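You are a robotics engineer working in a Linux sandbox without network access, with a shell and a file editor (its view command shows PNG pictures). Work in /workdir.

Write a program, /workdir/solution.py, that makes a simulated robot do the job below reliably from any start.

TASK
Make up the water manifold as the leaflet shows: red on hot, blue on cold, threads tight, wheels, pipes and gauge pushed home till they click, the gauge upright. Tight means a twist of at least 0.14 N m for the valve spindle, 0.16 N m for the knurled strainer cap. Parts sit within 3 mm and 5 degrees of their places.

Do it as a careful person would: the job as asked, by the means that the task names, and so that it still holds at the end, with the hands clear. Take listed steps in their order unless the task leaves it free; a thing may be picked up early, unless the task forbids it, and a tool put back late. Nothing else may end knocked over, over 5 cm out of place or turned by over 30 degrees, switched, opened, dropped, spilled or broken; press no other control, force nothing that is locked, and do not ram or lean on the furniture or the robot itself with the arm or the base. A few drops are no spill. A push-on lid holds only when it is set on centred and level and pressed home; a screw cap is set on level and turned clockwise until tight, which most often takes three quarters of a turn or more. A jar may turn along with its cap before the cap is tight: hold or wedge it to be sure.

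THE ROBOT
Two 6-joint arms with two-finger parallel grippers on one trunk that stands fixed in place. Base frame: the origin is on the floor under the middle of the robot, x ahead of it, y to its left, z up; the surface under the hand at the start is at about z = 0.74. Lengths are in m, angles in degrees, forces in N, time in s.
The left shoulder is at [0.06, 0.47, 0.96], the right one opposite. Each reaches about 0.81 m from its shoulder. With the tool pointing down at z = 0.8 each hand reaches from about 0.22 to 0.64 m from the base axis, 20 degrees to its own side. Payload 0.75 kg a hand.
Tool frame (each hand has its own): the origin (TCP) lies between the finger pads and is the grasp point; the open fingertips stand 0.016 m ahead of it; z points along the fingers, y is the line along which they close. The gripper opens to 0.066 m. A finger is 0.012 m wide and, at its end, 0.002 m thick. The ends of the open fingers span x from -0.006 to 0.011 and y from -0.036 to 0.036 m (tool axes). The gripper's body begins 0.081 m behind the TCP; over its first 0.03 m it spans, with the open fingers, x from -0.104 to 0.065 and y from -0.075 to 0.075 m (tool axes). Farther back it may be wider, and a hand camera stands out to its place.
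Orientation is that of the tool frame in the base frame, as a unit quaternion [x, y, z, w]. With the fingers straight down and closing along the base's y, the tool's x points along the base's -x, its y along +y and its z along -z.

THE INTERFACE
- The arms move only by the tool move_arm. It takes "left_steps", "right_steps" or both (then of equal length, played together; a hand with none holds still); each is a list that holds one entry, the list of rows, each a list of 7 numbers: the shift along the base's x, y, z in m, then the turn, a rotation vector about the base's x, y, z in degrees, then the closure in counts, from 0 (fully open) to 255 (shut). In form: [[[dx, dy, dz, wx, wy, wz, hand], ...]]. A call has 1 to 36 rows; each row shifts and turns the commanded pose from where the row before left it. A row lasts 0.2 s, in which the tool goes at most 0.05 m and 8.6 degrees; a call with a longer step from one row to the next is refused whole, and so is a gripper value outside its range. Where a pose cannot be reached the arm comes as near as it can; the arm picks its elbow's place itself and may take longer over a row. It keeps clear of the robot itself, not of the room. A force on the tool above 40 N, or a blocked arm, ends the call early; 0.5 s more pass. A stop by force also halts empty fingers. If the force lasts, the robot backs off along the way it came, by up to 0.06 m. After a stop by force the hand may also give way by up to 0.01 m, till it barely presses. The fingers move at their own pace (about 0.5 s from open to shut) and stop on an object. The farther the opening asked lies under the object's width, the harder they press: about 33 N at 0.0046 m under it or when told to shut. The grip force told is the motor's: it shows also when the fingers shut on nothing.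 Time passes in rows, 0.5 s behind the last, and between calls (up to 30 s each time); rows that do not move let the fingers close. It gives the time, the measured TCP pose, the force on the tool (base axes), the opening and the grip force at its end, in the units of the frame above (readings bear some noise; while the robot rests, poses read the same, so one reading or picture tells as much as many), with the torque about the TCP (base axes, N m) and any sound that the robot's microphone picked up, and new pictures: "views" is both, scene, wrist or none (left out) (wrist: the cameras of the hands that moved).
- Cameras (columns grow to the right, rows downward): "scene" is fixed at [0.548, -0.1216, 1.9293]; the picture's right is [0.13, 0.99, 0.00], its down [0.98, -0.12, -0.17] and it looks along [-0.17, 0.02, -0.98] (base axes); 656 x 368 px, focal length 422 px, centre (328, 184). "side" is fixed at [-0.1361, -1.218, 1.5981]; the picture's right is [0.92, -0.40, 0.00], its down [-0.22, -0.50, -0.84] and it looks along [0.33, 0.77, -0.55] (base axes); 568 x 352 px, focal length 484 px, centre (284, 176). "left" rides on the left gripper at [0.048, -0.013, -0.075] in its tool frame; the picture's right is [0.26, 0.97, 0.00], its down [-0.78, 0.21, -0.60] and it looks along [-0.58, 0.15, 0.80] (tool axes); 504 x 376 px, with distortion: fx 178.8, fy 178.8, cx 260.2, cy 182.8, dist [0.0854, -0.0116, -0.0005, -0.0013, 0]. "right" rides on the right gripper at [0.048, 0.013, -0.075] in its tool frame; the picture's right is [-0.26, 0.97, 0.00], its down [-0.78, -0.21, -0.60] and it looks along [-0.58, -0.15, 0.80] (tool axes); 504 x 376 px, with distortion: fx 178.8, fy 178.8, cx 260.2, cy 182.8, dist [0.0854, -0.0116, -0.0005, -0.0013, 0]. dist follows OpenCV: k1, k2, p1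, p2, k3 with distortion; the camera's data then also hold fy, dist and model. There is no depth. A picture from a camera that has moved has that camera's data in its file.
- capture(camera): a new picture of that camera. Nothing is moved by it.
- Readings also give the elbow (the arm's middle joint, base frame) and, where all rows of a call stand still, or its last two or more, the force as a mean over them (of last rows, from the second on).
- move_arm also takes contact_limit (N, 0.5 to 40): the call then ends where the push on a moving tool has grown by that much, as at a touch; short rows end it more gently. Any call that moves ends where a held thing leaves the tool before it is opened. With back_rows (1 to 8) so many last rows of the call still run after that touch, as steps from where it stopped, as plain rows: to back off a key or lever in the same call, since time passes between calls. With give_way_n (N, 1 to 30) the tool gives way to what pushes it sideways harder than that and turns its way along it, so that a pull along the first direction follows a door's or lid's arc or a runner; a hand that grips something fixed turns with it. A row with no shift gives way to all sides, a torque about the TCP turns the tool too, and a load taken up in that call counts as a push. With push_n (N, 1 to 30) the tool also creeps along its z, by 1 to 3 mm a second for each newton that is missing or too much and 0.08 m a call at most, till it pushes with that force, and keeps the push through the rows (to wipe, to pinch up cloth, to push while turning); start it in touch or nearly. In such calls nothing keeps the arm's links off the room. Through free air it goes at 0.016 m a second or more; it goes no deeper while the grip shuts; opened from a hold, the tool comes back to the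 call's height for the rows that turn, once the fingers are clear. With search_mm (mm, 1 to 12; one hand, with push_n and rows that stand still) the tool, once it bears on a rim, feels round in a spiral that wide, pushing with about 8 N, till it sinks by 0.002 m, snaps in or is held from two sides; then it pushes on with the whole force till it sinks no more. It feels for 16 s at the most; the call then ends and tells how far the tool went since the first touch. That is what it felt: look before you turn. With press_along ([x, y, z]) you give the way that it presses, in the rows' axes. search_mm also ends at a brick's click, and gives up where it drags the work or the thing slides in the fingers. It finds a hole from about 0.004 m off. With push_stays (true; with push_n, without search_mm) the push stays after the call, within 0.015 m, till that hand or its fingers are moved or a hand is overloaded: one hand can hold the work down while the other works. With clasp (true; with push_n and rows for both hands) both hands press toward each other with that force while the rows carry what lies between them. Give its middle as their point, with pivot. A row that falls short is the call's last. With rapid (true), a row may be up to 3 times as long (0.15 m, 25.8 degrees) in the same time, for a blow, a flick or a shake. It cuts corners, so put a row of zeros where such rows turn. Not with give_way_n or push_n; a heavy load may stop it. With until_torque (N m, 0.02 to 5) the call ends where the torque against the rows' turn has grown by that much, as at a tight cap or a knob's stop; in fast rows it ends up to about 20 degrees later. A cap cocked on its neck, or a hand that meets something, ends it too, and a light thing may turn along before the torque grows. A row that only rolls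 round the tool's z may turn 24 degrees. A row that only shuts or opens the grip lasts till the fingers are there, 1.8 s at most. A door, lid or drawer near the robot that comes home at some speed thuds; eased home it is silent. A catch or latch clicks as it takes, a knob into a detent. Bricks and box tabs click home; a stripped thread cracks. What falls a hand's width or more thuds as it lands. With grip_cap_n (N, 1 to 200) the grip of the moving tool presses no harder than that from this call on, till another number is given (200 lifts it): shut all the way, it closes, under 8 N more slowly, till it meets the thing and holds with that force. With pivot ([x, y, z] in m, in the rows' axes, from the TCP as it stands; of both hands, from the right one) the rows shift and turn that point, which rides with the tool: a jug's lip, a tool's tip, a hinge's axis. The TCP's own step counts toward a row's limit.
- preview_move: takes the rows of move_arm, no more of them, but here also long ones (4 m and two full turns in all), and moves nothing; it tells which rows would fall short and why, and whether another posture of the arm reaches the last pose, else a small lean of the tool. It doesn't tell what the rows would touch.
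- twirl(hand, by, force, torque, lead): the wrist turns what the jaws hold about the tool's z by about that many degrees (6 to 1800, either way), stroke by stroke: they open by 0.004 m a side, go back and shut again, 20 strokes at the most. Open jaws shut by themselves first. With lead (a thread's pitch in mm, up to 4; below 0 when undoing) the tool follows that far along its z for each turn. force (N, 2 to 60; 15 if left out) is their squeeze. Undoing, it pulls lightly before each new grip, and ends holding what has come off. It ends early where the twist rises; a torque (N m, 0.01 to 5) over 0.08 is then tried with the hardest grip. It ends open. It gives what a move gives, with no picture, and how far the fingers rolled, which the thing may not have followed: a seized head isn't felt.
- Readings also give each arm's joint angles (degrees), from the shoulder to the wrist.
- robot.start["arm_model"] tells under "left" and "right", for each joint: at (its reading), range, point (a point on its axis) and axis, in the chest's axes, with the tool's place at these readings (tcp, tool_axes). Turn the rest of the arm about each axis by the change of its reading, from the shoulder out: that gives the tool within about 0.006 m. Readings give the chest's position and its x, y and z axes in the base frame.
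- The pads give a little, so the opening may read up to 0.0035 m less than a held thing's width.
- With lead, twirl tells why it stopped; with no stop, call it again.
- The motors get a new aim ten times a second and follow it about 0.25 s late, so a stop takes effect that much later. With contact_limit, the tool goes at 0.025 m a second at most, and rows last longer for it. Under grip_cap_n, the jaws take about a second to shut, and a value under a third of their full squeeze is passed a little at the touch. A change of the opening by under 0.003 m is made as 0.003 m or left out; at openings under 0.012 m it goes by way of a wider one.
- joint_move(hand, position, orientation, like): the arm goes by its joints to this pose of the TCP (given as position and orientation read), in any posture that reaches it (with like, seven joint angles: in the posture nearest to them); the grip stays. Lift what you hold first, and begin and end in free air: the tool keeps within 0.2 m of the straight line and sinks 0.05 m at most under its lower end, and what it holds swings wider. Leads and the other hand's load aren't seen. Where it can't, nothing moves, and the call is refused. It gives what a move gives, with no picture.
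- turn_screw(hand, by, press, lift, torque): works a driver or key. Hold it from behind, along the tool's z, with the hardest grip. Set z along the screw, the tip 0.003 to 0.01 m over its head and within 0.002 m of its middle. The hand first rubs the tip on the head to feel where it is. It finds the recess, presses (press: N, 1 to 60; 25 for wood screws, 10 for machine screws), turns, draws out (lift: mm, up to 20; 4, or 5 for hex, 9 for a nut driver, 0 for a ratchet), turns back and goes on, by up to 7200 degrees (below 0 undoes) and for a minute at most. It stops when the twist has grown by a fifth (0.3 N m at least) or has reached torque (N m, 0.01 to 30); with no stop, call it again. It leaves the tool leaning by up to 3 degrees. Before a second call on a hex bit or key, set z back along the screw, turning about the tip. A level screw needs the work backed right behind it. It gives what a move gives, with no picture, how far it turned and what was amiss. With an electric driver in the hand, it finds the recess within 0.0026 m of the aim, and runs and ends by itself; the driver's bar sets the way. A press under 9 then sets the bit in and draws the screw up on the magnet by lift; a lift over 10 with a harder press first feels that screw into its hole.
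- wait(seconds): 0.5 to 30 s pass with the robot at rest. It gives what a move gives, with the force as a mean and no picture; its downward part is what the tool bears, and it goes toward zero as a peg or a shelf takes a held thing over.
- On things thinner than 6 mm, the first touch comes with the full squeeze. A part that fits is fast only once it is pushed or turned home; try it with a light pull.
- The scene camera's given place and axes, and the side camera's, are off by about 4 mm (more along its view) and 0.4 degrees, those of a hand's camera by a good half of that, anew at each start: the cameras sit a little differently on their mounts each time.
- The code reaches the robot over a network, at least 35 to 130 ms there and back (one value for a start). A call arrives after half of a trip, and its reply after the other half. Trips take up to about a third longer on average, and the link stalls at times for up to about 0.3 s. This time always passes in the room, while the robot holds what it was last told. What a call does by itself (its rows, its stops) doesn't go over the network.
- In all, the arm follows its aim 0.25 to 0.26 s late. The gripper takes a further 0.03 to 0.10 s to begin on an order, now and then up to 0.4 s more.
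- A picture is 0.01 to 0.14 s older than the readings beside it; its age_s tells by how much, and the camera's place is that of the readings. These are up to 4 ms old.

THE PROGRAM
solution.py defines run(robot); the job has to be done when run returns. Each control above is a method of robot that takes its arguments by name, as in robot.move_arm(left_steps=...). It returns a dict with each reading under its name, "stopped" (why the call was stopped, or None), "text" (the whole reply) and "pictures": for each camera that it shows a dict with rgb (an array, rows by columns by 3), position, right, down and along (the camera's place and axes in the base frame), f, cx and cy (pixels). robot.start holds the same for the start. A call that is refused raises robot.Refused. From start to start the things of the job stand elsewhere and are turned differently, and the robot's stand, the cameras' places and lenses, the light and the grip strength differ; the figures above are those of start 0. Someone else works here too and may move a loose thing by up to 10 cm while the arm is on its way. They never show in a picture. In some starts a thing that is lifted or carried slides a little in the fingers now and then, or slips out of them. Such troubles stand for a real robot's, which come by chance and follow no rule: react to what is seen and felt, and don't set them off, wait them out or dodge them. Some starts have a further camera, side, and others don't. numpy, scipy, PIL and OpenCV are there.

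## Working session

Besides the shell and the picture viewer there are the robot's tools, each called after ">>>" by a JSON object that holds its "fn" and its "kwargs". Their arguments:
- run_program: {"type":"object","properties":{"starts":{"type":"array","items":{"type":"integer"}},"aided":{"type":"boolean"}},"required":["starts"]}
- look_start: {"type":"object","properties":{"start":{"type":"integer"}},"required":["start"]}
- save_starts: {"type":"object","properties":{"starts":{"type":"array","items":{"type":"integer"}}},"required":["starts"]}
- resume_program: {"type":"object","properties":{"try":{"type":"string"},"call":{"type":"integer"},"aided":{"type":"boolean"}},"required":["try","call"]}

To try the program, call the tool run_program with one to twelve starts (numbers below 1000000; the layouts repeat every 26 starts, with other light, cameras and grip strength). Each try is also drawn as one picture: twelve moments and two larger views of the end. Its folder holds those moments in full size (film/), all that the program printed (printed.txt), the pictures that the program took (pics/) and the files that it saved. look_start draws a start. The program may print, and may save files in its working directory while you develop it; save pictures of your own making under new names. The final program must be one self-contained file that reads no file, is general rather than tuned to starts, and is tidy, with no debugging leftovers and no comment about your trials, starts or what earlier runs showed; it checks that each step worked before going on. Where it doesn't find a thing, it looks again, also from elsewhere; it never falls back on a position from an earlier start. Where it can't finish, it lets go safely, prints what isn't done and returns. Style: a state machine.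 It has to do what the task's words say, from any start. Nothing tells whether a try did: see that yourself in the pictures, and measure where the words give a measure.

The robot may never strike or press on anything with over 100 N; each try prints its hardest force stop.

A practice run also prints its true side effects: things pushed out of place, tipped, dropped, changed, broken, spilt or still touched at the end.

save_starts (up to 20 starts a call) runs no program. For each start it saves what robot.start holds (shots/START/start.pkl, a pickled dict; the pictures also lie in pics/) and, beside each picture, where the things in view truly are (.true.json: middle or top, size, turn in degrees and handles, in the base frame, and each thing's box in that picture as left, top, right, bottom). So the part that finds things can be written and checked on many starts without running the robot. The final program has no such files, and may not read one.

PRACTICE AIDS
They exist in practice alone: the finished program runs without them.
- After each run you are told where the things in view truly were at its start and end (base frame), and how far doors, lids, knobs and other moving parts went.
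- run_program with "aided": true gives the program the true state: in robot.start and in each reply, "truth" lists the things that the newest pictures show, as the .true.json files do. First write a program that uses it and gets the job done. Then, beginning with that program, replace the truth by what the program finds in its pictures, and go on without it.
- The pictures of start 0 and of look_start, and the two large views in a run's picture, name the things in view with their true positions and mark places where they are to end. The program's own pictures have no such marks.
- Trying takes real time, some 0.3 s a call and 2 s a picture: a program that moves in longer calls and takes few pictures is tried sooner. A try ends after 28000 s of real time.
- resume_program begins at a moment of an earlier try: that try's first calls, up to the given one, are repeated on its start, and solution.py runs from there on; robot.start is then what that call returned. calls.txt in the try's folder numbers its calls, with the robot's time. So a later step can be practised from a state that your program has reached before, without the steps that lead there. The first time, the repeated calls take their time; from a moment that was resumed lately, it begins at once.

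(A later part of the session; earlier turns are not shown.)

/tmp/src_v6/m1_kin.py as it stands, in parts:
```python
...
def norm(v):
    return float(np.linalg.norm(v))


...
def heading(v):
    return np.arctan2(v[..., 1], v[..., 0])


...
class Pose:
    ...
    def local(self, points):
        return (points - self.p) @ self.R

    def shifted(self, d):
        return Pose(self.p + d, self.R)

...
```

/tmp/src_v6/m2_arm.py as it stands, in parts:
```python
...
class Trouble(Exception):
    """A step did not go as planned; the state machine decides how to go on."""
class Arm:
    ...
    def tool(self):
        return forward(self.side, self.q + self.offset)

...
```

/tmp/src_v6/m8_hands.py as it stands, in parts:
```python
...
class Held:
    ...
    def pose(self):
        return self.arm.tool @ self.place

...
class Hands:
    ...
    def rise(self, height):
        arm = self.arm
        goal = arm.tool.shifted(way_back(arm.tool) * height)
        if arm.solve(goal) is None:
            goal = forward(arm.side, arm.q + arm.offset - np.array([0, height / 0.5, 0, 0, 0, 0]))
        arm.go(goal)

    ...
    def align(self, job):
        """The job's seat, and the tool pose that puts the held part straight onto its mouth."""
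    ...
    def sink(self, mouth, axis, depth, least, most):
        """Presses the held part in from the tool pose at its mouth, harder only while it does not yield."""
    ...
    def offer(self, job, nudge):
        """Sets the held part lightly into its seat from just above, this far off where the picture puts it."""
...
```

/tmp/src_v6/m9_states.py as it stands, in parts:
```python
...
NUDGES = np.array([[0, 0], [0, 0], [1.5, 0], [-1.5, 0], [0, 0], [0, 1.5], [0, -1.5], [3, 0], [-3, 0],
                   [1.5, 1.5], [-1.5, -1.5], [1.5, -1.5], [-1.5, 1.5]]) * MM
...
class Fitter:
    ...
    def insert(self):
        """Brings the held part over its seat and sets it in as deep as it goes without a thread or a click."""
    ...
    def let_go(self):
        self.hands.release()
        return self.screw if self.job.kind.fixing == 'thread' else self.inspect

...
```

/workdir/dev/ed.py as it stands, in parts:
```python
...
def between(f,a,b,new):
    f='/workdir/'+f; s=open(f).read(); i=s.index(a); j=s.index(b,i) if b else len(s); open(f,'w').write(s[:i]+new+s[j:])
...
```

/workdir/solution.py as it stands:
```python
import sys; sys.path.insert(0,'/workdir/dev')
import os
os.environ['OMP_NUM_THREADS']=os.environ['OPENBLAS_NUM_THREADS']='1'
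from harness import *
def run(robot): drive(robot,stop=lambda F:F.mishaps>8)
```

```bash
cd /workdir && cat src/m5_parts.py; cat dev/harness.py; cat exp/full.py; cat dev/ed.py
```

```text
# ---------------------------------------------------------------- the parts and the leaflet's steps

SPINS = np.radians(np.arange(0, 360, 15))
PITCH = 2 * MM
DIAL_UPRIGHT = -90 * DEG


def pad_point(tip=8):
    """The point between the pads, in the tool frame, that lies this many mm from the fingertips."""
    return np.array([2.5, 0, 16 - tip]) * MM


class Waist:
    """Where the fingers can take a part: at height z, `tip` mm from their ends, up to a lean from its axis."""

    def __init__(self, z, width, tip=8, cost=0.0, lean=180, endwise=False):
        self.centre, self.width, self.pad = Z * z * MM, width * MM, pad_point(tip)
        self.cost, self.lean, self.endwise = cost, lean * DEG, endwise

    def grips(self, axes, costs):
        return Grips(Pose(self.centre - axes @ self.pad, axes), self.width, self.cost + costs)


class Grips:
    """Tool poses in a part's frame, the width that the fingers shut on, and what each pose costs."""

    def __init__(self, grasps, width, costs):
        self.grasps, self.width, self.costs = grasps, width, costs


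class Kind:
    """A sort of part.

    rests: (tilt, height of its middle) for each way it can be laid down, the usual one first.
    falls: the same for other ways in which it may end up after a fall.
    waists: the first serves to fit it, at the given leans and rolls of the hand; the others only to move it.
    entry, home: how deep it goes before it needs a thread or a click, and how deep it ends.
    spins: the turns about its axis that look different.
    socket: a radius within the hole at its lower end and one on the rim, where its outline is alike at both ends.
    """

    def __init__(self, name, shape, rests, waists, leans, entry, home, fixing=None, paint=None, squeeze=200,
                 spins=(0,), rolls=(0, 180), falls=(), socket=None):
        self.name, self.shape, self.rests, self.falls = name, shape, rests, list(falls)
        self.waists, self.waist = waists, waists[0]
        self.entry, self.home, self.fixing, self.squeeze = entry * MM, home * MM, fixing, squeeze
        self.spins, self.socket = np.radians(spins), socket
        lean, roll, azimuth = lattice(np.radians(leans), np.radians(rolls), SPINS).T
        self.grips = self.waist.grips(tool_axes(azimuth, lean, roll), 1.0 * (roll != roll[0]))
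        tints = sorted({s.tint for s in shape.solids if s.tint})
        cores = [np.vstack([s.core() for s in shape.solids if s.tint == tint]) for tint in tints]
        self.patches = [(paint if tint == 'paint' else tint, core[::1 + len(core) // 40])
                        for tint, core in zip(tints, cores)]
        self.coloured = np.vstack([points for _, points in self.patches])

    def resting(self, rest, places, yaws):
        return Pose(places + Z * rest[1] * MM, rot_z(yaws) @ rot_x(rest[0] * DEG)) @ Pose(-self.shape.middle)


SPINDLES = Kind('spindle', SPINDLE, [(90, 12), (0, 23)],
                [Waist(20, 25), Waist(21, 25, 5, 1.5), Waist(40, 6.8, 5, 3, lean=100), Waist(5, 17.8, 4, 4),
                 Waist(23, 45.5, 4, 3, endwise=True)],
                range(15, 66, 5), 6, 12.5, 'thread', spins=(0, -15, 15, 30))
WHEELS = {paint: Kind(f'{paint} wheel', WHEEL, [(0, 11), (90, 18)], [Waist(13, 36.5), Waist(15.5, 36.5, 5, 2)],
                      range(15, 56, 5), 9, 12.5, 'click', paint, spins=(0, -15, 15), falls=[(50, 18)], socket=(2, 9))
          for paint in ('red', 'blue')}
STRAINERS = Kind('strainer', STRAINER, [(0, 27.5), (90, 11.5)], [Waist(48, 22), Waist(38, 22)],
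                 range(15, 51, 5), 29, 39.7, squeeze=20)
CAPS = Kind('cap', CAP, [(0, 13), (90, 19.7)], [Waist(17, 38.5), Waist(13, 38.5)],
            range(15, 51, 5), 9.5, 14.7, 'thread', socket=(9, 16))
GAUGES = Kind('gauge', GAUGE, [(0, 22.5), (53.5, 17.7), (90, 24.8)], [Waist(36, 48.6), Waist(39, 48.6, 6, 1.5)],
              range(15, 56, 5), 9, 14, 'click', falls=[(180, 22.5)])
PIPES = {paint: Kind(f'{paint} pipe', PIPE, [(90, 12)], [Waist(95, 20), Waist(50, 15, 6, 1, lean=140)],
                     range(55, 91, 5), 14, 17.3, 'click', paint, rolls=(180,), falls=[(90, 24)])
         for paint in ('red', 'blue')}
STEM_TOP, STRAINER_PROUD = 111.5, 104.5
COLLAR = {SPINDLES: 25.5 * MM, CAPS: 17 * MM, GAUGES: 36 * MM}


class Job:
    """One part to be fitted. Its seat is the mouth that the part goes into, in the manifold's frame."""

    def __init__(self, name, kind, mouth, axes=np.eye(3), after=None):
        self.name, self.kind, self.after = name, kind, after
        self.seat = Pose(np.array(mouth) * MM, axes)
        self.pose = None
        self.locked = self.done = False
        self.effort = 0

    def at(self, depth, spin=0.0):
        return self.seat @ Pose(-Z * np.asarray(depth)[..., None], rot_z(spin))


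def leaflet_steps(manifold):
    """The leaflet's steps. Within a step the middle of the bench comes first, so the hands work over bare seats."""
    valves = sorted(zip(range(1, 5), VALVE_Y, ('red', 'red', 'blue', 'blue')),
                    key=lambda valve: abs(manifold.apply(Y * valve[1] * MM)[1]))
    spindles = [Job(f'spindle {n}', SPINDLES, (0, y, BOSS_TOP)) for n, y, _ in valves]
    wheels = [Job(f'{paint} wheel {n}', WHEELS[paint], (0, y, STEM_TOP), after=spindle)
              for (n, y, paint), spindle in zip(valves, spindles)]
    strainer = Job('strainer', STRAINERS, (0, STRAINER_Y, STRAINER_TOP))
    cap = Job('strainer cap', CAPS, (0, STRAINER_Y, STRAINER_PROUD), after=strainer)
    gauge = Job('gauge', GAUGES, (0, GAUGE_Y, BOSS_TOP))
    pipes = [Job(f'{paint} pipe {n}', PIPES[paint], (OUTLET_X, y, BAR_Z), TOWARD_ROBOT) for n, y, paint in valves]
    return [spindles, wheels, [strainer], [cap], [gauge], pipes]


def is_tumbled(kind, pose):
    return abs(angle_between(pose.axis, Z) / DEG - kind.rests[0][0]) > 30


class Part:
    """A loose part. It is sure once a hand's camera has seen it from near."""

    def __init__(self, kind, pose, score, sure):
        self.kind, self.pose, self.score, self.sure = kind, pose, score, sure
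        self.looked_from = []

    @property
    def middle(self):
        return self.pose.apply(self.kind.shape.middle)

    def overlaps(self, other):
        return self.kind.shape.depth(self.pose.local(other.pose.apply(other.kind.coloured))) > 2 * MM


class Bench:
    """What is known to stand on the bench."""

    def __init__(self, calibration):
        self.calibration = calibration
        self.steps = leaflet_steps(calibration.manifold)
        self.jobs = sum(self.steps, [])
        self.board = self.table = None
        self.leaflet, self.rack, self.loose, self.failed_grips = [], [], [], []

    @property
    def manifold(self):
        return self.calibration.manifold

    def assembly(self, without=None):
        fitted = [(job.kind.shape, self.manifold @ job.pose) for job in self.jobs if job.pose and job is not without]
        return [(MANIFOLD, self.manifold)] + fitted

    def things(self, without=None):
        loose = [(part.kind.shape, part.pose) for part in self.loose if part is not without]
        fixed = [(shape, pose) for shape, pose in ((BOARD, self.board), (BRINK, self.table)) if pose]
        return self.assembly(without) + self.leaflet + self.rack + fixed + loose

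    def terrain(self, without=None):
        return Terrain(self.things(without), self.failed_grips)

    def dropped(self, places):
        """The places, brought down onto the table, the board or the manifold's plate."""
        height = np.zeros(places.shape[:-1])
        for pose, shape, rim in ((self.manifold, MANIFOLD, 4 * MM), (self.board, BOARD, 0)):
            if pose:
                base, xy = shape.solids[0], pose.local(places)[..., :2]
                height[((xy > base.outline.min(0) - rim) & (xy < base.outline.max(0) + rim)).all(-1)] = base.z1
        return places * [1, 1, 0] + Z * (TABLE_Z + height)[..., None]

    def wanted(self):
        return Counter(job.kind for job in self.jobs if not job.pose)

    def missing(self):
        """The kinds of which fewer parts are surely found than are still to be fitted."""
        return self.wanted() - Counter(part.kind for part in self.loose if part.sure)

    def candidates(self, kind):
        """The loose parts of this kind that are best seen, as many as are wanted."""
        parts = [part for part in self.loose if part.kind is kind]
        return sorted(parts, key=lambda part: -part.score)[:self.wanted()[kind]]

    def lying_near(self, part, within):
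        """The well-seen loose part of this one's kind that lies nearest to it, if there is one."""
        parts = [other for other in self.loose if other.kind is part.kind and other.score > 0.35
                 and norm(other.middle - part.middle) < within]
        return min(parts, key=lambda other: norm(other.middle - part.middle), default=None)

    def forecast(self, kind, without=None):
        """The terrain as it will be when the last part of this kind is due."""
        last = max(i for i, job in enumerate(self.jobs) if job.kind is kind)
        fitted = [(job.kind.shape, self.manifold @ job.at(job.kind.home)) for job in self.jobs[:last]]
        return Terrain(self.things(without) + fitted)

    def note(self, found):
        """Enters newly seen parts in place of what was known to lie there, unless that is the surer."""
        for part in found:
            rivals = [old for old in self.loose if norm((old.middle - part.middle)[:2]) < 20 * MM]
            if any(old.sure and old.kind is not part.kind and old.overlaps(part) for old in self.loose):
                continue
            if part.sure or not any(old.sure or old.score > part.score for old in rivals):
                part.looked_from = [eye for old in rivals for eye in old.looked_from]
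                self.loose = [old for old in self.loose if old not in rivals] + [part]
"""Development wrapper: logs, records and checkpoints the state machine."""
import pickle, time, sys, os, io, builtins
import lib
from truthy import *
np.set_printoptions(precision=1,suppress=True,linewidth=200)
KINDS=[SPINDLES,*WHEELS.values(),STRAINERS,CAPS,GAUGES,*PIPES.values()]
SHAPES=[MANIFOLD,BOARD,CRADLE,SPINDLE,WHEEL,STRAINER,CAP,GAUGE,PIPE]
def kind_of(t):
    n=t['name']; c=n.split()[0]
    return SPINDLES if 'spindle' in n else WHEELS[c] if 'wheel' in n else PIPES[c] if 'pipe' in n else STRAINERS if 'mesh' in n else CAPS if 'cap' in n else GAUGES if 'gauge' in n else None
KNOWN=('t:','left_','right_','chest','left joints','right joints','stops so far','truth')
class Rec:
    def __init__(s,robot,n=0): s._r=robot; s.start=robot.start; s.Refused=robot.Refused; s.n=n; s.truth=[]; s.t=0
    def __getattr__(s,name):
        def call(**k):
            try: r=getattr(s._r,name)(**k)
            except s.Refused as e: log('  refused',name,str(e)[:150]); raise
            s.n+=1; s.t=r.get('t',s.t)
            if name=='capture': s.truth=r.get('truth') or []
            ex=[l[:200] for l in r['text'].split('\n') if not l.startswith(KNOWN)] if name!='capture' else []
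            if ex or r.get('stopped'): log('  !',s.n,name,r.get('stopped') or '',*ex)
            return r
        return call
class P(pickle.Pickler):
    def persistent_id(s,o):
        if isinstance(o,Rec): return 'robot'
        for i,k in enumerate(KINDS+SHAPES):
            if o is k: return i
class U(pickle.Unpickler):
    robot=None
    def persistent_load(s,i): return s.robot if i=='robot' else (KINDS+SHAPES)[i]
def dump(o,f):
    with open(f,'wb') as h: P(h).dump(o)
def load(f,robot=None):
    u=U(open(f,'rb')); u.robot=robot; return u.load()
LOG=None
def log(*a):
    global LOG
    LOG=LOG or open('log.txt','w'); builtins.print(*a,file=LOG,flush=True)
def say(*a): log('>>',*a); builtins.print(*a,flush=True) if 'done' not in str(a[0])[-5:] else None
def wrapm(owner,name,after):
    f=getattr(owner,name)
    def g(*a,**k):
        r=f(*a,**k); after(r,*a,**k); return r
    g.__name__=name; setattr(owner,name,g)
def install(F):
    R=F.robot; lib.print=say; os.makedirs('dv',exist_ok=True)
    def near(kind,p):
        ts=[t for t in R.truth if kind_of(t) is kind]
        return min(ts,key=lambda t:norm(np.array(t['centre'])-p)) if ts else None
    def err(kind,pose):
        m=pose.apply(kind.shape.middle); t=near(kind,m)
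        return '' if not t else 'err %s tilt %d yaw %d'%((m-t['centre'])*1000,t['tilt'],t['yaw'])
    def keep(v,h):
        b=h.bench; d=dict(v.__dict__); d.pop('image'); d['rgb']=cv2.imencode('.png',v.rgb)[1]
        dump(dict(view=d,truth=R.truth,state=F.statename,job=F.job,held=h.held and (h.held.kind,h.held.pose),bench=b and {k:x for k,x in b.__dict__.items() if k!='calibration'},manifold=b and b.manifold),'dv/v%04d.pkl'%R.n)
    wrapm(Hands,'look',keep); wrapm(Hands,'overhead',keep)
    wrapm(Calibration,'sight',lambda r,c,v:log('  sight',R.n,v.source[0],r and (round(r.score,2),r.count)))
    wrapm(Calibration,'locate',lambda r,c,v,o:log('  locate',R.n,'FAIL' if r is c.manifold else (r.apply(c.manifold.local(v.tool.p))-v.tool.p)*1000))
    wrapm(Search,'parts',lambda r,s,*a:log('  parts',R.n,*['%s%s%.2f%s'%(p.kind.name.split()[-1][:2],'*' if p.sure else '',p.score,'' if not R.truth else (lambda t:'?' if not t or norm(p.middle-t['centre'])>.012 else 'F' if angle_between(p.pose.axis,truth_pose(t).axis)>.3 else '')(near(p.kind,p.middle))) for p in r]))
    wrapm(lib,'find_held',lambda r,v,k,e,o:log('  held',R.n,'%.2f'%r.score,r.count,v.tool.R.T@(r.pose.p-e.p)*1000,v.tool.R.T@to_vector(r.pose.R@e.R.T)/DEG,err(k,r.pose)))
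    wrapm(lib,'find_seated',lambda r,v,j,m,o:log('  seated',R.n,'%.2f'%r.score,r.count,r.pose and (m@j.seat).local(r.pose.p)*1000,r.pose and err(j.kind,r.pose)))
    wrapm(lib,'read_dial',lambda r,v,p:log('  dial',R.n,r and round(heading(r.R[:,0])/DEG,1),err(GAUGES,p)))
    wrapm(Hands,'align',lambda r,h,j:log('  in seat',r[0].local(h.held.pose.p)*1000,'tilt %.1f'%(angle_between(r[0].axis,h.held.pose.axis)/DEG)))
    wrapm(Hands,'seize',lambda r,h,k,p,t,w:log('  seize',R.n,'open %.1f'%(h.arm.opening*1000),(h.arm.tool.p-t.p)*1000,err(k,p)))
    wrapm(Hands,'sink',lambda r,h,*a:log('  sink',R.n,'%.1f'%(r*1000),*TRACE) or TRACE.clear())
    wrapm(Hands,'stroke',lambda r,h,*a:log('  stroke',R.n,round(r[0]/DEG),r[1],*TRACE) or TRACE.clear())
    TRACE=[]
    def pressed(r,a,path,f,p):
        d=(a.tool.p-path[-1].p)*1000
        TRACE.append('F%.0f:%.1f/%.0f'%(norm(f),a.tool.p@unit(f)*1000%100,-np.array(a.reply[a.side+'_ft_force'])@unit(f)) if len(path)==2 else '%.1f/%.2f/%.1f'%(a.opening*1000,-a.torque@a.tool.axis,norm(d)))
    wrapm(Arm,'press',pressed)
    def brief(c):
        return 'none' if not c else '%s %.1f q%s'%(c.side,c.cost,np.round(c.q/DEG).astype(int))
    def fetched(c,b,parts,f,d=True):
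        t=c and c.part.pose@c.grasp
        log('  fetch',parts[0].kind.name if parts else 'nothing',brief(c),*(() if not c else ('direct' if c.direct else 'lay',(b.manifold.local(c.part.middle)*1000).round(),'tilt%.0f w%.0f skew%.0f lean%.0f'%(angle_between(c.part.pose.axis,Z)/DEG,c.width*1000,90-angle_between(c.grasp.R[:,1],Z)/DEG,angle_between(t.axis,-Z)/DEG))))
    wrapm(lib,'plan_shove',lambda c,*a:c and log('  fetch','shove',brief(c),(c.move[:2]*1000).round(),'to',(F.bench.manifold.local(c.end.middle)*1000).round()))
    wrapm(Staging,'plan',lambda c,*a:c and F.statename=='lay' and log('  fetch','laying',brief(c),'tip',a[4:],'tilt%.0f'%(angle_between(c.pose.axis,Z)/DEG)))
    wrapm(lib,'plan_fetch',fetched)
    wrapm(lib,'plan_strokes',lambda c,*a:log('  strokes',brief(c),c and (round(c.lean/DEG),round(c.span/DEG))))
def drive(robot,checkpoint=None,stop=None,patch=None):
    if checkpoint:
        R=Rec(robot); F,name,R.n=load(checkpoint,R); state=getattr(F,name)
    else:
        R=Rec(robot); F=Fitter(R); state=F.set_up
    install(F); t0=time.time()
    if patch: state=patch(F) or state
    while state:
        F.statename=state.__name__
        if F.statename not in ('scout',): dump((F,F.statename,R.n),'dv/s%04d_%s.pkl'%(R.n,F.statename))
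        log('[%d t%.0f real%.0f cpu%.0f]'%(R.n,R.t,time.time()-t0,time.process_time()),F.statename,F.job.name if F.job else '')
        if stop and stop(F): break
        state=F.step(state)
    say('undone',[j.name for j in F.bench.jobs if not j.done],'calls',R.n,'real %.0f'%(time.time()-t0),'cpu %.0f'%time.process_time())
    return F
import os
os.environ['OMP_NUM_THREADS']=os.environ['OPENBLAS_NUM_THREADS']='1'
from harness import *
def run(robot): drive(robot,stop=lambda F:F.mishaps>8)
def sub(f,a,b,n=1):
    f='/workdir/'+f; s=open(f).read(); assert s.count(a)>=1,(f,a); assert n==0 or s.count(a)==n,(f,a,s.count(a)); open(f,'w').write(s.replace(a,b))
def between(f,a,b,new):
    f='/workdir/'+f; s=open(f).read(); i=s.index(a); j=s.index(b,i) if b else len(s); open(f,'w').write(s[:i]+new+s[j:])
M2,M3,M4,M5,M6,M7,M8,M9=['src/'+n+'.py' for n in 'm2_arm m3_shape m4_vision m5_parts m6_find m7_plan m8_hands m9_states'.split()]
```

```bash
cd /workdir && cat > t.py <<'EOF'
import sys
sys.path.insert(0,'dev'); from ed import *
between(M9,"        clicks = arm.clicks\n        for nudge in NUDGES:","    def let_go(self):",'''        clicks = arm.clicks
        for nudge in NUDGES:
            hands.offer(job, nudge)
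            for harder, short in ((True, 2 * MM), (False, 4 * MM)):
                seat, self.mouth = hands.align(job)
                inside = seat.inv() @ held.pose
                depth = -inside.p[2] if norm(inside.p[:2]) < 6 * MM else 0
                job.locked = kind.fixing == 'click' and arm.clicks > clicks
                if job.locked or depth > kind.entry - short:
                    job.pose = job.at(np.clip(depth, kind.entry - 2 * MM, kind.home), heading(inside.R[:, 0]))
                    return self.push if kind.fixing == 'click' else self.let_go
                if not harder or depth < 2 * MM:
                    break
                hands.sink(self.mouth, seat.axis, kind.entry + 1 * MM, 8, 20)
            clear = arm.tool.shifted(seat.axis * (5 * MM - inside.p[2]))
            arm.go(clear, step=0.005)
            if (clear.p - arm.tool.p) @ seat.axis > 5 * MM:
                print(f'insert: the {job.name} has caught in its seat')
                job.pose = job.at(kind.entry)
                return self.let_go
        raise Trouble(f'the {job.name} does not go in')

''')
between(M9,"        if held and not held.gone and not job.pose and held.troubles < 4:","        if hands.arm:\n            self.last_place",'''        if held and not job.pose:
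            held.troubles += 1
            seat = self.bench.manifold @ job.seat
            inside = seat.local(held.pose.p)
            at_seat = norm(inside[:2]) < 8 * MM and inside[2] < 10 * MM
            if not held.gone and held.troubles <= (2 if at_seat else 4):
                if at_seat:
                    hands.arm.go(hands.arm.tool.shifted(seat.axis * (15 * MM - inside[2])), step=0.005)
                else:
                    hands.rise(0.02)
                return self.insert if self.failed == self.insert and held.troubles == 1 else self.lay
            if at_seat and held.kind is job.kind:
                job.pose = job.at(job.kind.entry)
''')
EOF
python t.py && sed -n '/def insert/,/def let_go/p;/def recover/,/def finish/p' src/m9_states.py; ls runs | tail -15; cat dev/lg.py
```

```text
    def insert(self):
        """Brings the held part over its seat and sets it in as deep as it goes without a thread or a click."""
        hands, bench, job, held = self.hands, self.bench, self.job, self.hands.held
        arm, kind = held.arm, job.kind
        cost, q = seating_costs(arm.side, job, bench.manifold, bench.terrain(), held.place.inv()[None])
        cost = cost[0] + spin_costs(kind)
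        if not np.isfinite(cost.min()):
            return self.lay
        hands.travel(arm.side, q[0, cost.argmin()])
        for height in (12, 5):
            seat, mouth = hands.align(job)
            arm.go(mouth.shifted(seat.axis * height * MM), step=0.008)
        clicks = arm.clicks
        for nudge in NUDGES:
            hands.offer(job, nudge)
            for harder, short in ((True, 2 * MM), (False, 4 * MM)):
                seat, self.mouth = hands.align(job)
                inside = seat.inv() @ held.pose
                depth = -inside.p[2] if norm(inside.p[:2]) < 6 * MM else 0
                job.locked = kind.fixing == 'click' and arm.clicks > clicks
                if job.locked or depth > kind.entry - short:
                    job.pose = job.at(np.clip(depth, kind.entry - 2 * MM, kind.home), heading(inside.R[:, 0]))
                    return self.push if kind.fixing == 'click' else self.let_go
                if not harder or depth < 2 * MM:
                    break
                hands.sink(self.mouth, seat.axis, kind.entry + 1 * MM, 8, 20)
            clear = arm.tool.shifted(seat.axis * (5 * MM - inside.p[2]))
            arm.go(clear, step=0.005)
            if (clear.p - arm.tool.p) @ seat.axis > 5 * MM:
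                print(f'insert: the {job.name} has caught in its seat')
                job.pose = job.at(kind.entry)
                return self.let_go
        raise Trouble(f'the {job.name} does not go in')

    def let_go(self):
    def recover(self):
        """Gets the hand free after a failed step and decides where to take the work up again."""
        hands, job, held = self.hands, self.job, self.hands.held
        if not self.bench:
            return self.set_up
        if held and not job.pose:
            held.troubles += 1
            seat = self.bench.manifold @ job.seat
            inside = seat.local(held.pose.p)
            at_seat = norm(inside[:2]) < 8 * MM and inside[2] < 10 * MM
            if not held.gone and held.troubles <= (2 if at_seat else 4):
                if at_seat:
                    hands.arm.go(hands.arm.tool.shifted(seat.axis * (15 * MM - inside[2])), step=0.005)
                else:
                    hands.rise(0.02)
                return self.insert if self.failed == self.insert and held.troubles == 1 else self.lay
            if at_seat and held.kind is job.kind:
                job.pose = job.at(job.kind.entry)
        if hands.arm:
            self.last_place = hands.arm.tool.p
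            hands.release()
        if min(map(self.bench.calibration.seen_count, SIDES)) < 3:
            return self.calibrate
        return self.inspect if job and job.pose and not job.done else self.survey

    def finish(self):
035_start71
035_start73
035_start74
036_start101
036_start82
036_start84
036_start85
036_start86
036_start87
036_start89
036_start92
036_start94
036_start95
036_start97
036_start98
"""lg.py RUN [from to] : compact log"""
import sys,re
run=sys.argv[1]; a,b=(int(sys.argv[2]),int(sys.argv[3])) if len(sys.argv)>3 else (0,10**9)
n=0; line=''; L=open(f'/workdir/runs/{run}/log.txt').read().split('\n')
for i,l in enumerate(L):
    m=re.match(r'\[(\d+) t(\d+) real(\d+) cpu(\d+)\] (\w+) ?(.*)',l)
    if m: n=int(m[1])
    if not a<=n<=b: continue
    w=l.split()
    if m:
        if m[5] in('choose','survey','recover'): print(line); line=''
        line+=' [%s %s]'%(m[1],m[5]) if m[5]!='scout' else '.'
    elif not w: continue
    elif w[0]=='fetch': line+=' '+re.sub(r' +',' ',re.sub(r'q\[.*?\]','',l[8:]))
    elif w[0]=='strokes': line+=' '+re.sub(r' +',' ',re.sub(r'q\[.*?\]','',l[10:]))
    elif w[0]=='held': line+=' h'+w[2][1:]
    elif w[0]=='in' : line+=re.sub(r' +',' ',l[9:l.index(']')+1]).replace('[ ','[').strip() if i+1<len(L) and L[i+1].split()[:1] in (['sink'],['!']) or L[i-3].split()[:1]==['sink'] else ''
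    elif w[0]=='sink': line+=' sink%s(%s)'%(w[2],w[-1].split(':')[0]+'/'+w[-1].split('/')[-1])
    elif w[0]=='stroke': line+=' T(%s)'%w[-1] if w[3]=='True' else '-'
    elif w[0]=='seated': line+=' seated '+w[2]+' '+(re.sub(r' +',' ',l[l.index('['):l.index(']')+1]) if '[' in l else '')
    elif w[0]=='dial': line+=' dial %s/%s'%(w[2],w[-1])
    elif w[0]=='locate' and 'FAIL' in l: line+=' NOLOC'
    elif w[0]=='!': line+=' snap' if l.strip().endswith('heard: snap') and len(w)==5 else ' !'+l[4:150]
    elif w[0]=='refused': line+=' refused'
    elif w[0]=='>>': line+=' OK' if l.endswith(': done') else ' >>'+l[3:130]
print(line)
```

```bash
cd /workdir && grep -n "insert" runs/036_start97/log.txt | head -5; awk 'NR>=60 && NR<=200' runs/036_start97/log.txt | grep -E "in seat|sink|!|>>|^\[" | head -70; grep -n "" runs/036_start97/calls.txt | sed -n '1,5p'
```

```text
70:[121 t194 real221 cpu34] insert spindle 4
122:[277 t414 real435 cpu38] insert spindle 3
175:[402 t598 real614 cpu49] insert spindle 2
236:[563 t823 real834 cpu60] insert spindle 1
382:>> insert: the spindle 1 does not go in
[103 t172 real198 cpu28] scout spindle 4
[106 t175 real203 cpu31] scout spindle 4
[106 t175 real203 cpu31] choose spindle 4
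[106 t175 real204 cpu32] close_in spindle 4
[111 t186 real214 cpu34] pick spindle 4
[121 t194 real221 cpu34] insert spindle 4
  in seat [-3.  -0.4 27.8] tilt 1.1
  in seat [-1.2 -0.7 10.5] tilt 0.7
  in seat [-2.2  0.4  2.1] tilt 0.4
  sink 140 3.7 F2:17.2/7 F2:66.1/7 F2:66.1/9 F5:66.2/14 F8:66.2/20 F11:66.2/23
  in seat [-0.2  0.1 -4. ] tilt 0.6
[141 t212 real244 cpu35] let_go spindle 4
[144 t215 real248 cpu35] screw spindle 4
[258 t392 real415 cpu36] inspect spindle 4
>> spindle 4: done
[263 t398 real420 cpu36] choose spindle 4
[263 t398 real421 cpu37] close_in spindle 3
[269 t408 real430 cpu38] pick spindle 3
[277 t414 real435 cpu38] insert spindle 3
  in seat [-0.3 -1.3 28.8] tilt 0.7
  in seat [-1.6 -0.   8.5] tilt 0.2
  in seat [ 0.2 -1.   4.1] tilt 0.5
  sink 289 7.1 F2:62.6/2 F2:62.8/10
  in seat [-0.4  0.1 -7.1] tilt 1.6
[290 t426 real451 cpu40] let_go spindle 3
[293 t429 real453 cpu40] screw spindle 3
[366 t554 real565 cpu41] inspect spindle 3
>> spindle 3: done
[370 t559 real569 cpu41] choose spindle 3
[370 t559 real572 cpu44] close_in spindle 2
[374 t568 real579 cpu45] pick spindle 2
[380 t573 real585 cpu45] lay spindle 2
[389 t583 real596 cpu46] scout spindle 2
[392 t587 real601 cpu47] scout spindle 2
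[392 t587 real601 cpu47] choose spindle 2
[392 t587 real602 cpu48] close_in spindle 2
[396 t594 real609 cpu49] pick spindle 2
[402 t598 real614 cpu49] insert spindle 2
  in seat [ 0.1  1.4 30. ] tilt 0.8
  in seat [-1.4 -0.1 11.5] tilt 0.8
  in seat [1.7 0.9 3.7] tilt 0.1
  sink 416 5.4 F2:38.4/2 F2:65.4/5 F2:65.5/10 F5:65.6/14 F8:65.7/19 F11:65.7/23
  in seat [ 0.5  0.4 -3.9] tilt 0.4
  sink 422 4.3 F8:65.9/20 F11:65.8/21 F14:65.7/22 F17:66.2/27 F20:66.1/28
  in seat [ 0.9  0.5 -4. ] tilt 0.9
  in seat [ 1.2 -0.6  5.6] tilt 0.8
  sink 432 3.4 F2:64.7/1 F2:65.7/10 F5:65.8/14 F8:65.9/19 F11:65.9/21
  in seat [ 0.2  0.3 -4. ] tilt 0.4
[433 t628 real653 cpu51] let_go spindle 2
1:1 1.4 s joint_move
2:2 3.9 s joint_move
3:3 3.9 s capture
4:4 6.7 s joint_move
5:5 6.8 s capture
```

```bash
cd /workdir && ./build.sh exp/full.py && cat build.sh
```

```text
#!/bin/bash
# usage: build.sh [experiment file]   (with one, solution.py is the experiment and imports dev/lib.py)
cd /workdir
out=dev/lib.py; : > $out
first=1
for f in src/m[0-9]*.py; do [ $first = 1 ] || printf '\n\n' >> $out; cat $f >> $out; first=0; done
if [ -n "$1" ]; then { echo "import sys; sys.path.insert(0,'/workdir/dev')"; cat "$1"; } > solution.py; else cp $out solution.py; fi
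python -m py_compile $out solution.py
```

>>> {"fn": "run_program", "kwargs": {"starts": [97,45], "aided": true}}

```text
start 97: the program ran to its end; ended at 1796 s after 1312 calls; force stops 0; side effects: none; picture: runs/037_start97/film.png
truly, at the start (base frame, m): mesh strainer middle [0.448, -0.298, 0.787], turned -101.0 degrees; valve spindle middle [0.33, 0.07, 0.752], turned -174.0 degrees; red handwheel middle [0.352, 0.233, 0.751], turned 45.0 degrees; red pipe tail middle [0.337, 0.387, 0.754], turned -90.0 degrees; valve spindle middle [0.428, -0.01, 0.752], turned 145.0 degrees; red handwheel middle [0.697, 0.342, 0.751], turned 163.0 degrees; red pipe tail middle [0.337, 0.481, 0.754], turned -90.0 degrees; valve spindle middle [0.298, -0.006, 0.752], turned -47.0 degrees; blue handwheel middle [0.528, 0.384, 0.751], turned 65.0 degrees; blue pipe tail middle [0.337, 0.337, 0.754], turned -90.0 degrees; valve spindle middle [0.402, 0.094, 0.752], turned 28.0 degrees; blue handwheel middle [0.595, 0.354, 0.751], turned -39.0 degrees; blue pipe tail middle [0.337, 0.435, 0.754], turned -90.0 degrees; knurled strainer cap middle [0.385, -0.307, 0.773], turned -78.0 degrees; pressure gauge middle [0.578, 0.059, 0.763], turned 88.0 degrees
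truly, at the end (base frame, m): mesh strainer middle [0.515, -0.091, 0.817], turned 137.0 degrees; valve spindle middle [0.515, 0.045, 0.828], turned -135.0 degrees; red handwheel middle [0.515, 0.19, 0.849], turned -165.0 degrees; red pipe tail middle [0.434, 0.19, 0.785], turned -90.0 degrees; valve spindle middle [0.515, 0.11, 0.828], turned 78.0 degrees; red handwheel middle [0.515, 0.255, 0.849], turned 134.0 degrees; red pipe tail middle [0.434, 0.255, 0.785], turned -90.0 degrees; valve spindle middle [0.515, 0.19, 0.828], turned 32.0 degrees; blue handwheel middle [0.515, 0.045, 0.849], turned 94.0 degrees; blue pipe tail middle [0.434, 0.11, 0.785], turned -90.0 degrees; valve spindle middle [0.515, 0.255, 0.828], turned 17.0 degrees; blue handwheel middle [0.515, 0.11, 0.849], turned -30.0 degrees; blue pipe tail middle [0.434, 0.045, 0.785], turned -90.0 degrees; knurled strainer cap middle [0.515, -0.09, 0.843], turned 40.0 degrees; pressure gauge middle [0.515, -0.022, 0.827], turned -90.0 degrees
lay: the left arm stopped (left hand): the held thing left the tool; the commanded pose is now the measured one
lay: the left arm stopped (left hand): the held thing left the tool; the commanded pose is now the measured one

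start 45: the program ran to its end; ended at 1701 s after 1225 calls; force stops 0; side effects: none; picture: runs/037_start45/film.png
truly, at the start (base frame, m): mesh strainer middle [0.448, -0.298, 0.787], turned -101.0 degrees; valve spindle middle [0.33, 0.07, 0.752], turned -174.0 degrees; red handwheel middle [0.352, 0.233, 0.751], turned 45.0 degrees; red pipe tail middle [0.337, 0.387, 0.754], turned -90.0 degrees; valve spindle middle [0.428, -0.01, 0.752], turned 145.0 degrees; red handwheel middle [0.697, 0.342, 0.751], turned 163.0 degrees; red pipe tail middle [0.337, 0.481, 0.754], turned -90.0 degrees; valve spindle middle [0.298, -0.006, 0.752], turned -47.0 degrees; blue handwheel middle [0.528, 0.384, 0.751], turned 65.0 degrees; blue pipe tail middle [0.337, 0.337, 0.754], turned -90.0 degrees; valve spindle middle [0.402, 0.094, 0.752], turned 28.0 degrees; blue handwheel middle [0.595, 0.354, 0.751], turned -39.0 degrees; blue pipe tail middle [0.337, 0.435, 0.754], turned -90.0 degrees; knurled strainer cap middle [0.385, -0.307, 0.773], turned -78.0 degrees; pressure gauge middle [0.578, 0.059, 0.763], turned 88.0 degrees
truly, at the end (base frame, m): mesh strainer middle [0.515, -0.091, 0.817], turned -138.0 degrees; valve spindle middle [0.515, 0.045, 0.828], turned 15.0 degrees; red handwheel middle [0.515, 0.19, 0.849], turned 75.0 degrees; red pipe tail middle [0.434, 0.19, 0.785], turned -90.0 degrees; valve spindle middle [0.515, 0.19, 0.828], turned -38.0 degrees; red handwheel middle [0.515, 0.255, 0.849], turned 105.0 degrees; red pipe tail middle [0.434, 0.255, 0.785], turned -90.0 degrees; valve spindle middle [0.515, 0.255, 0.828], turned -17.0 degrees; blue handwheel middle [0.515, 0.045, 0.849], turned 75.0 degrees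; blue pipe tail middle [0.434, 0.045, 0.785], turned -90.0 degrees; valve spindle middle [0.515, 0.11, 0.828], turned 91.0 degrees; blue handwheel middle [0.515, 0.11, 0.849], turned -47.0 degrees; blue pipe tail middle [0.434, 0.11, 0.785], turned -90.0 degrees; knurled strainer cap middle [0.515, -0.09, 0.843], turned -169.0 degrees; pressure gauge middle [0.515, -0.022, 0.827], turned -90.0 degrees
pick: the fingers did not close on the gauge as they should
```

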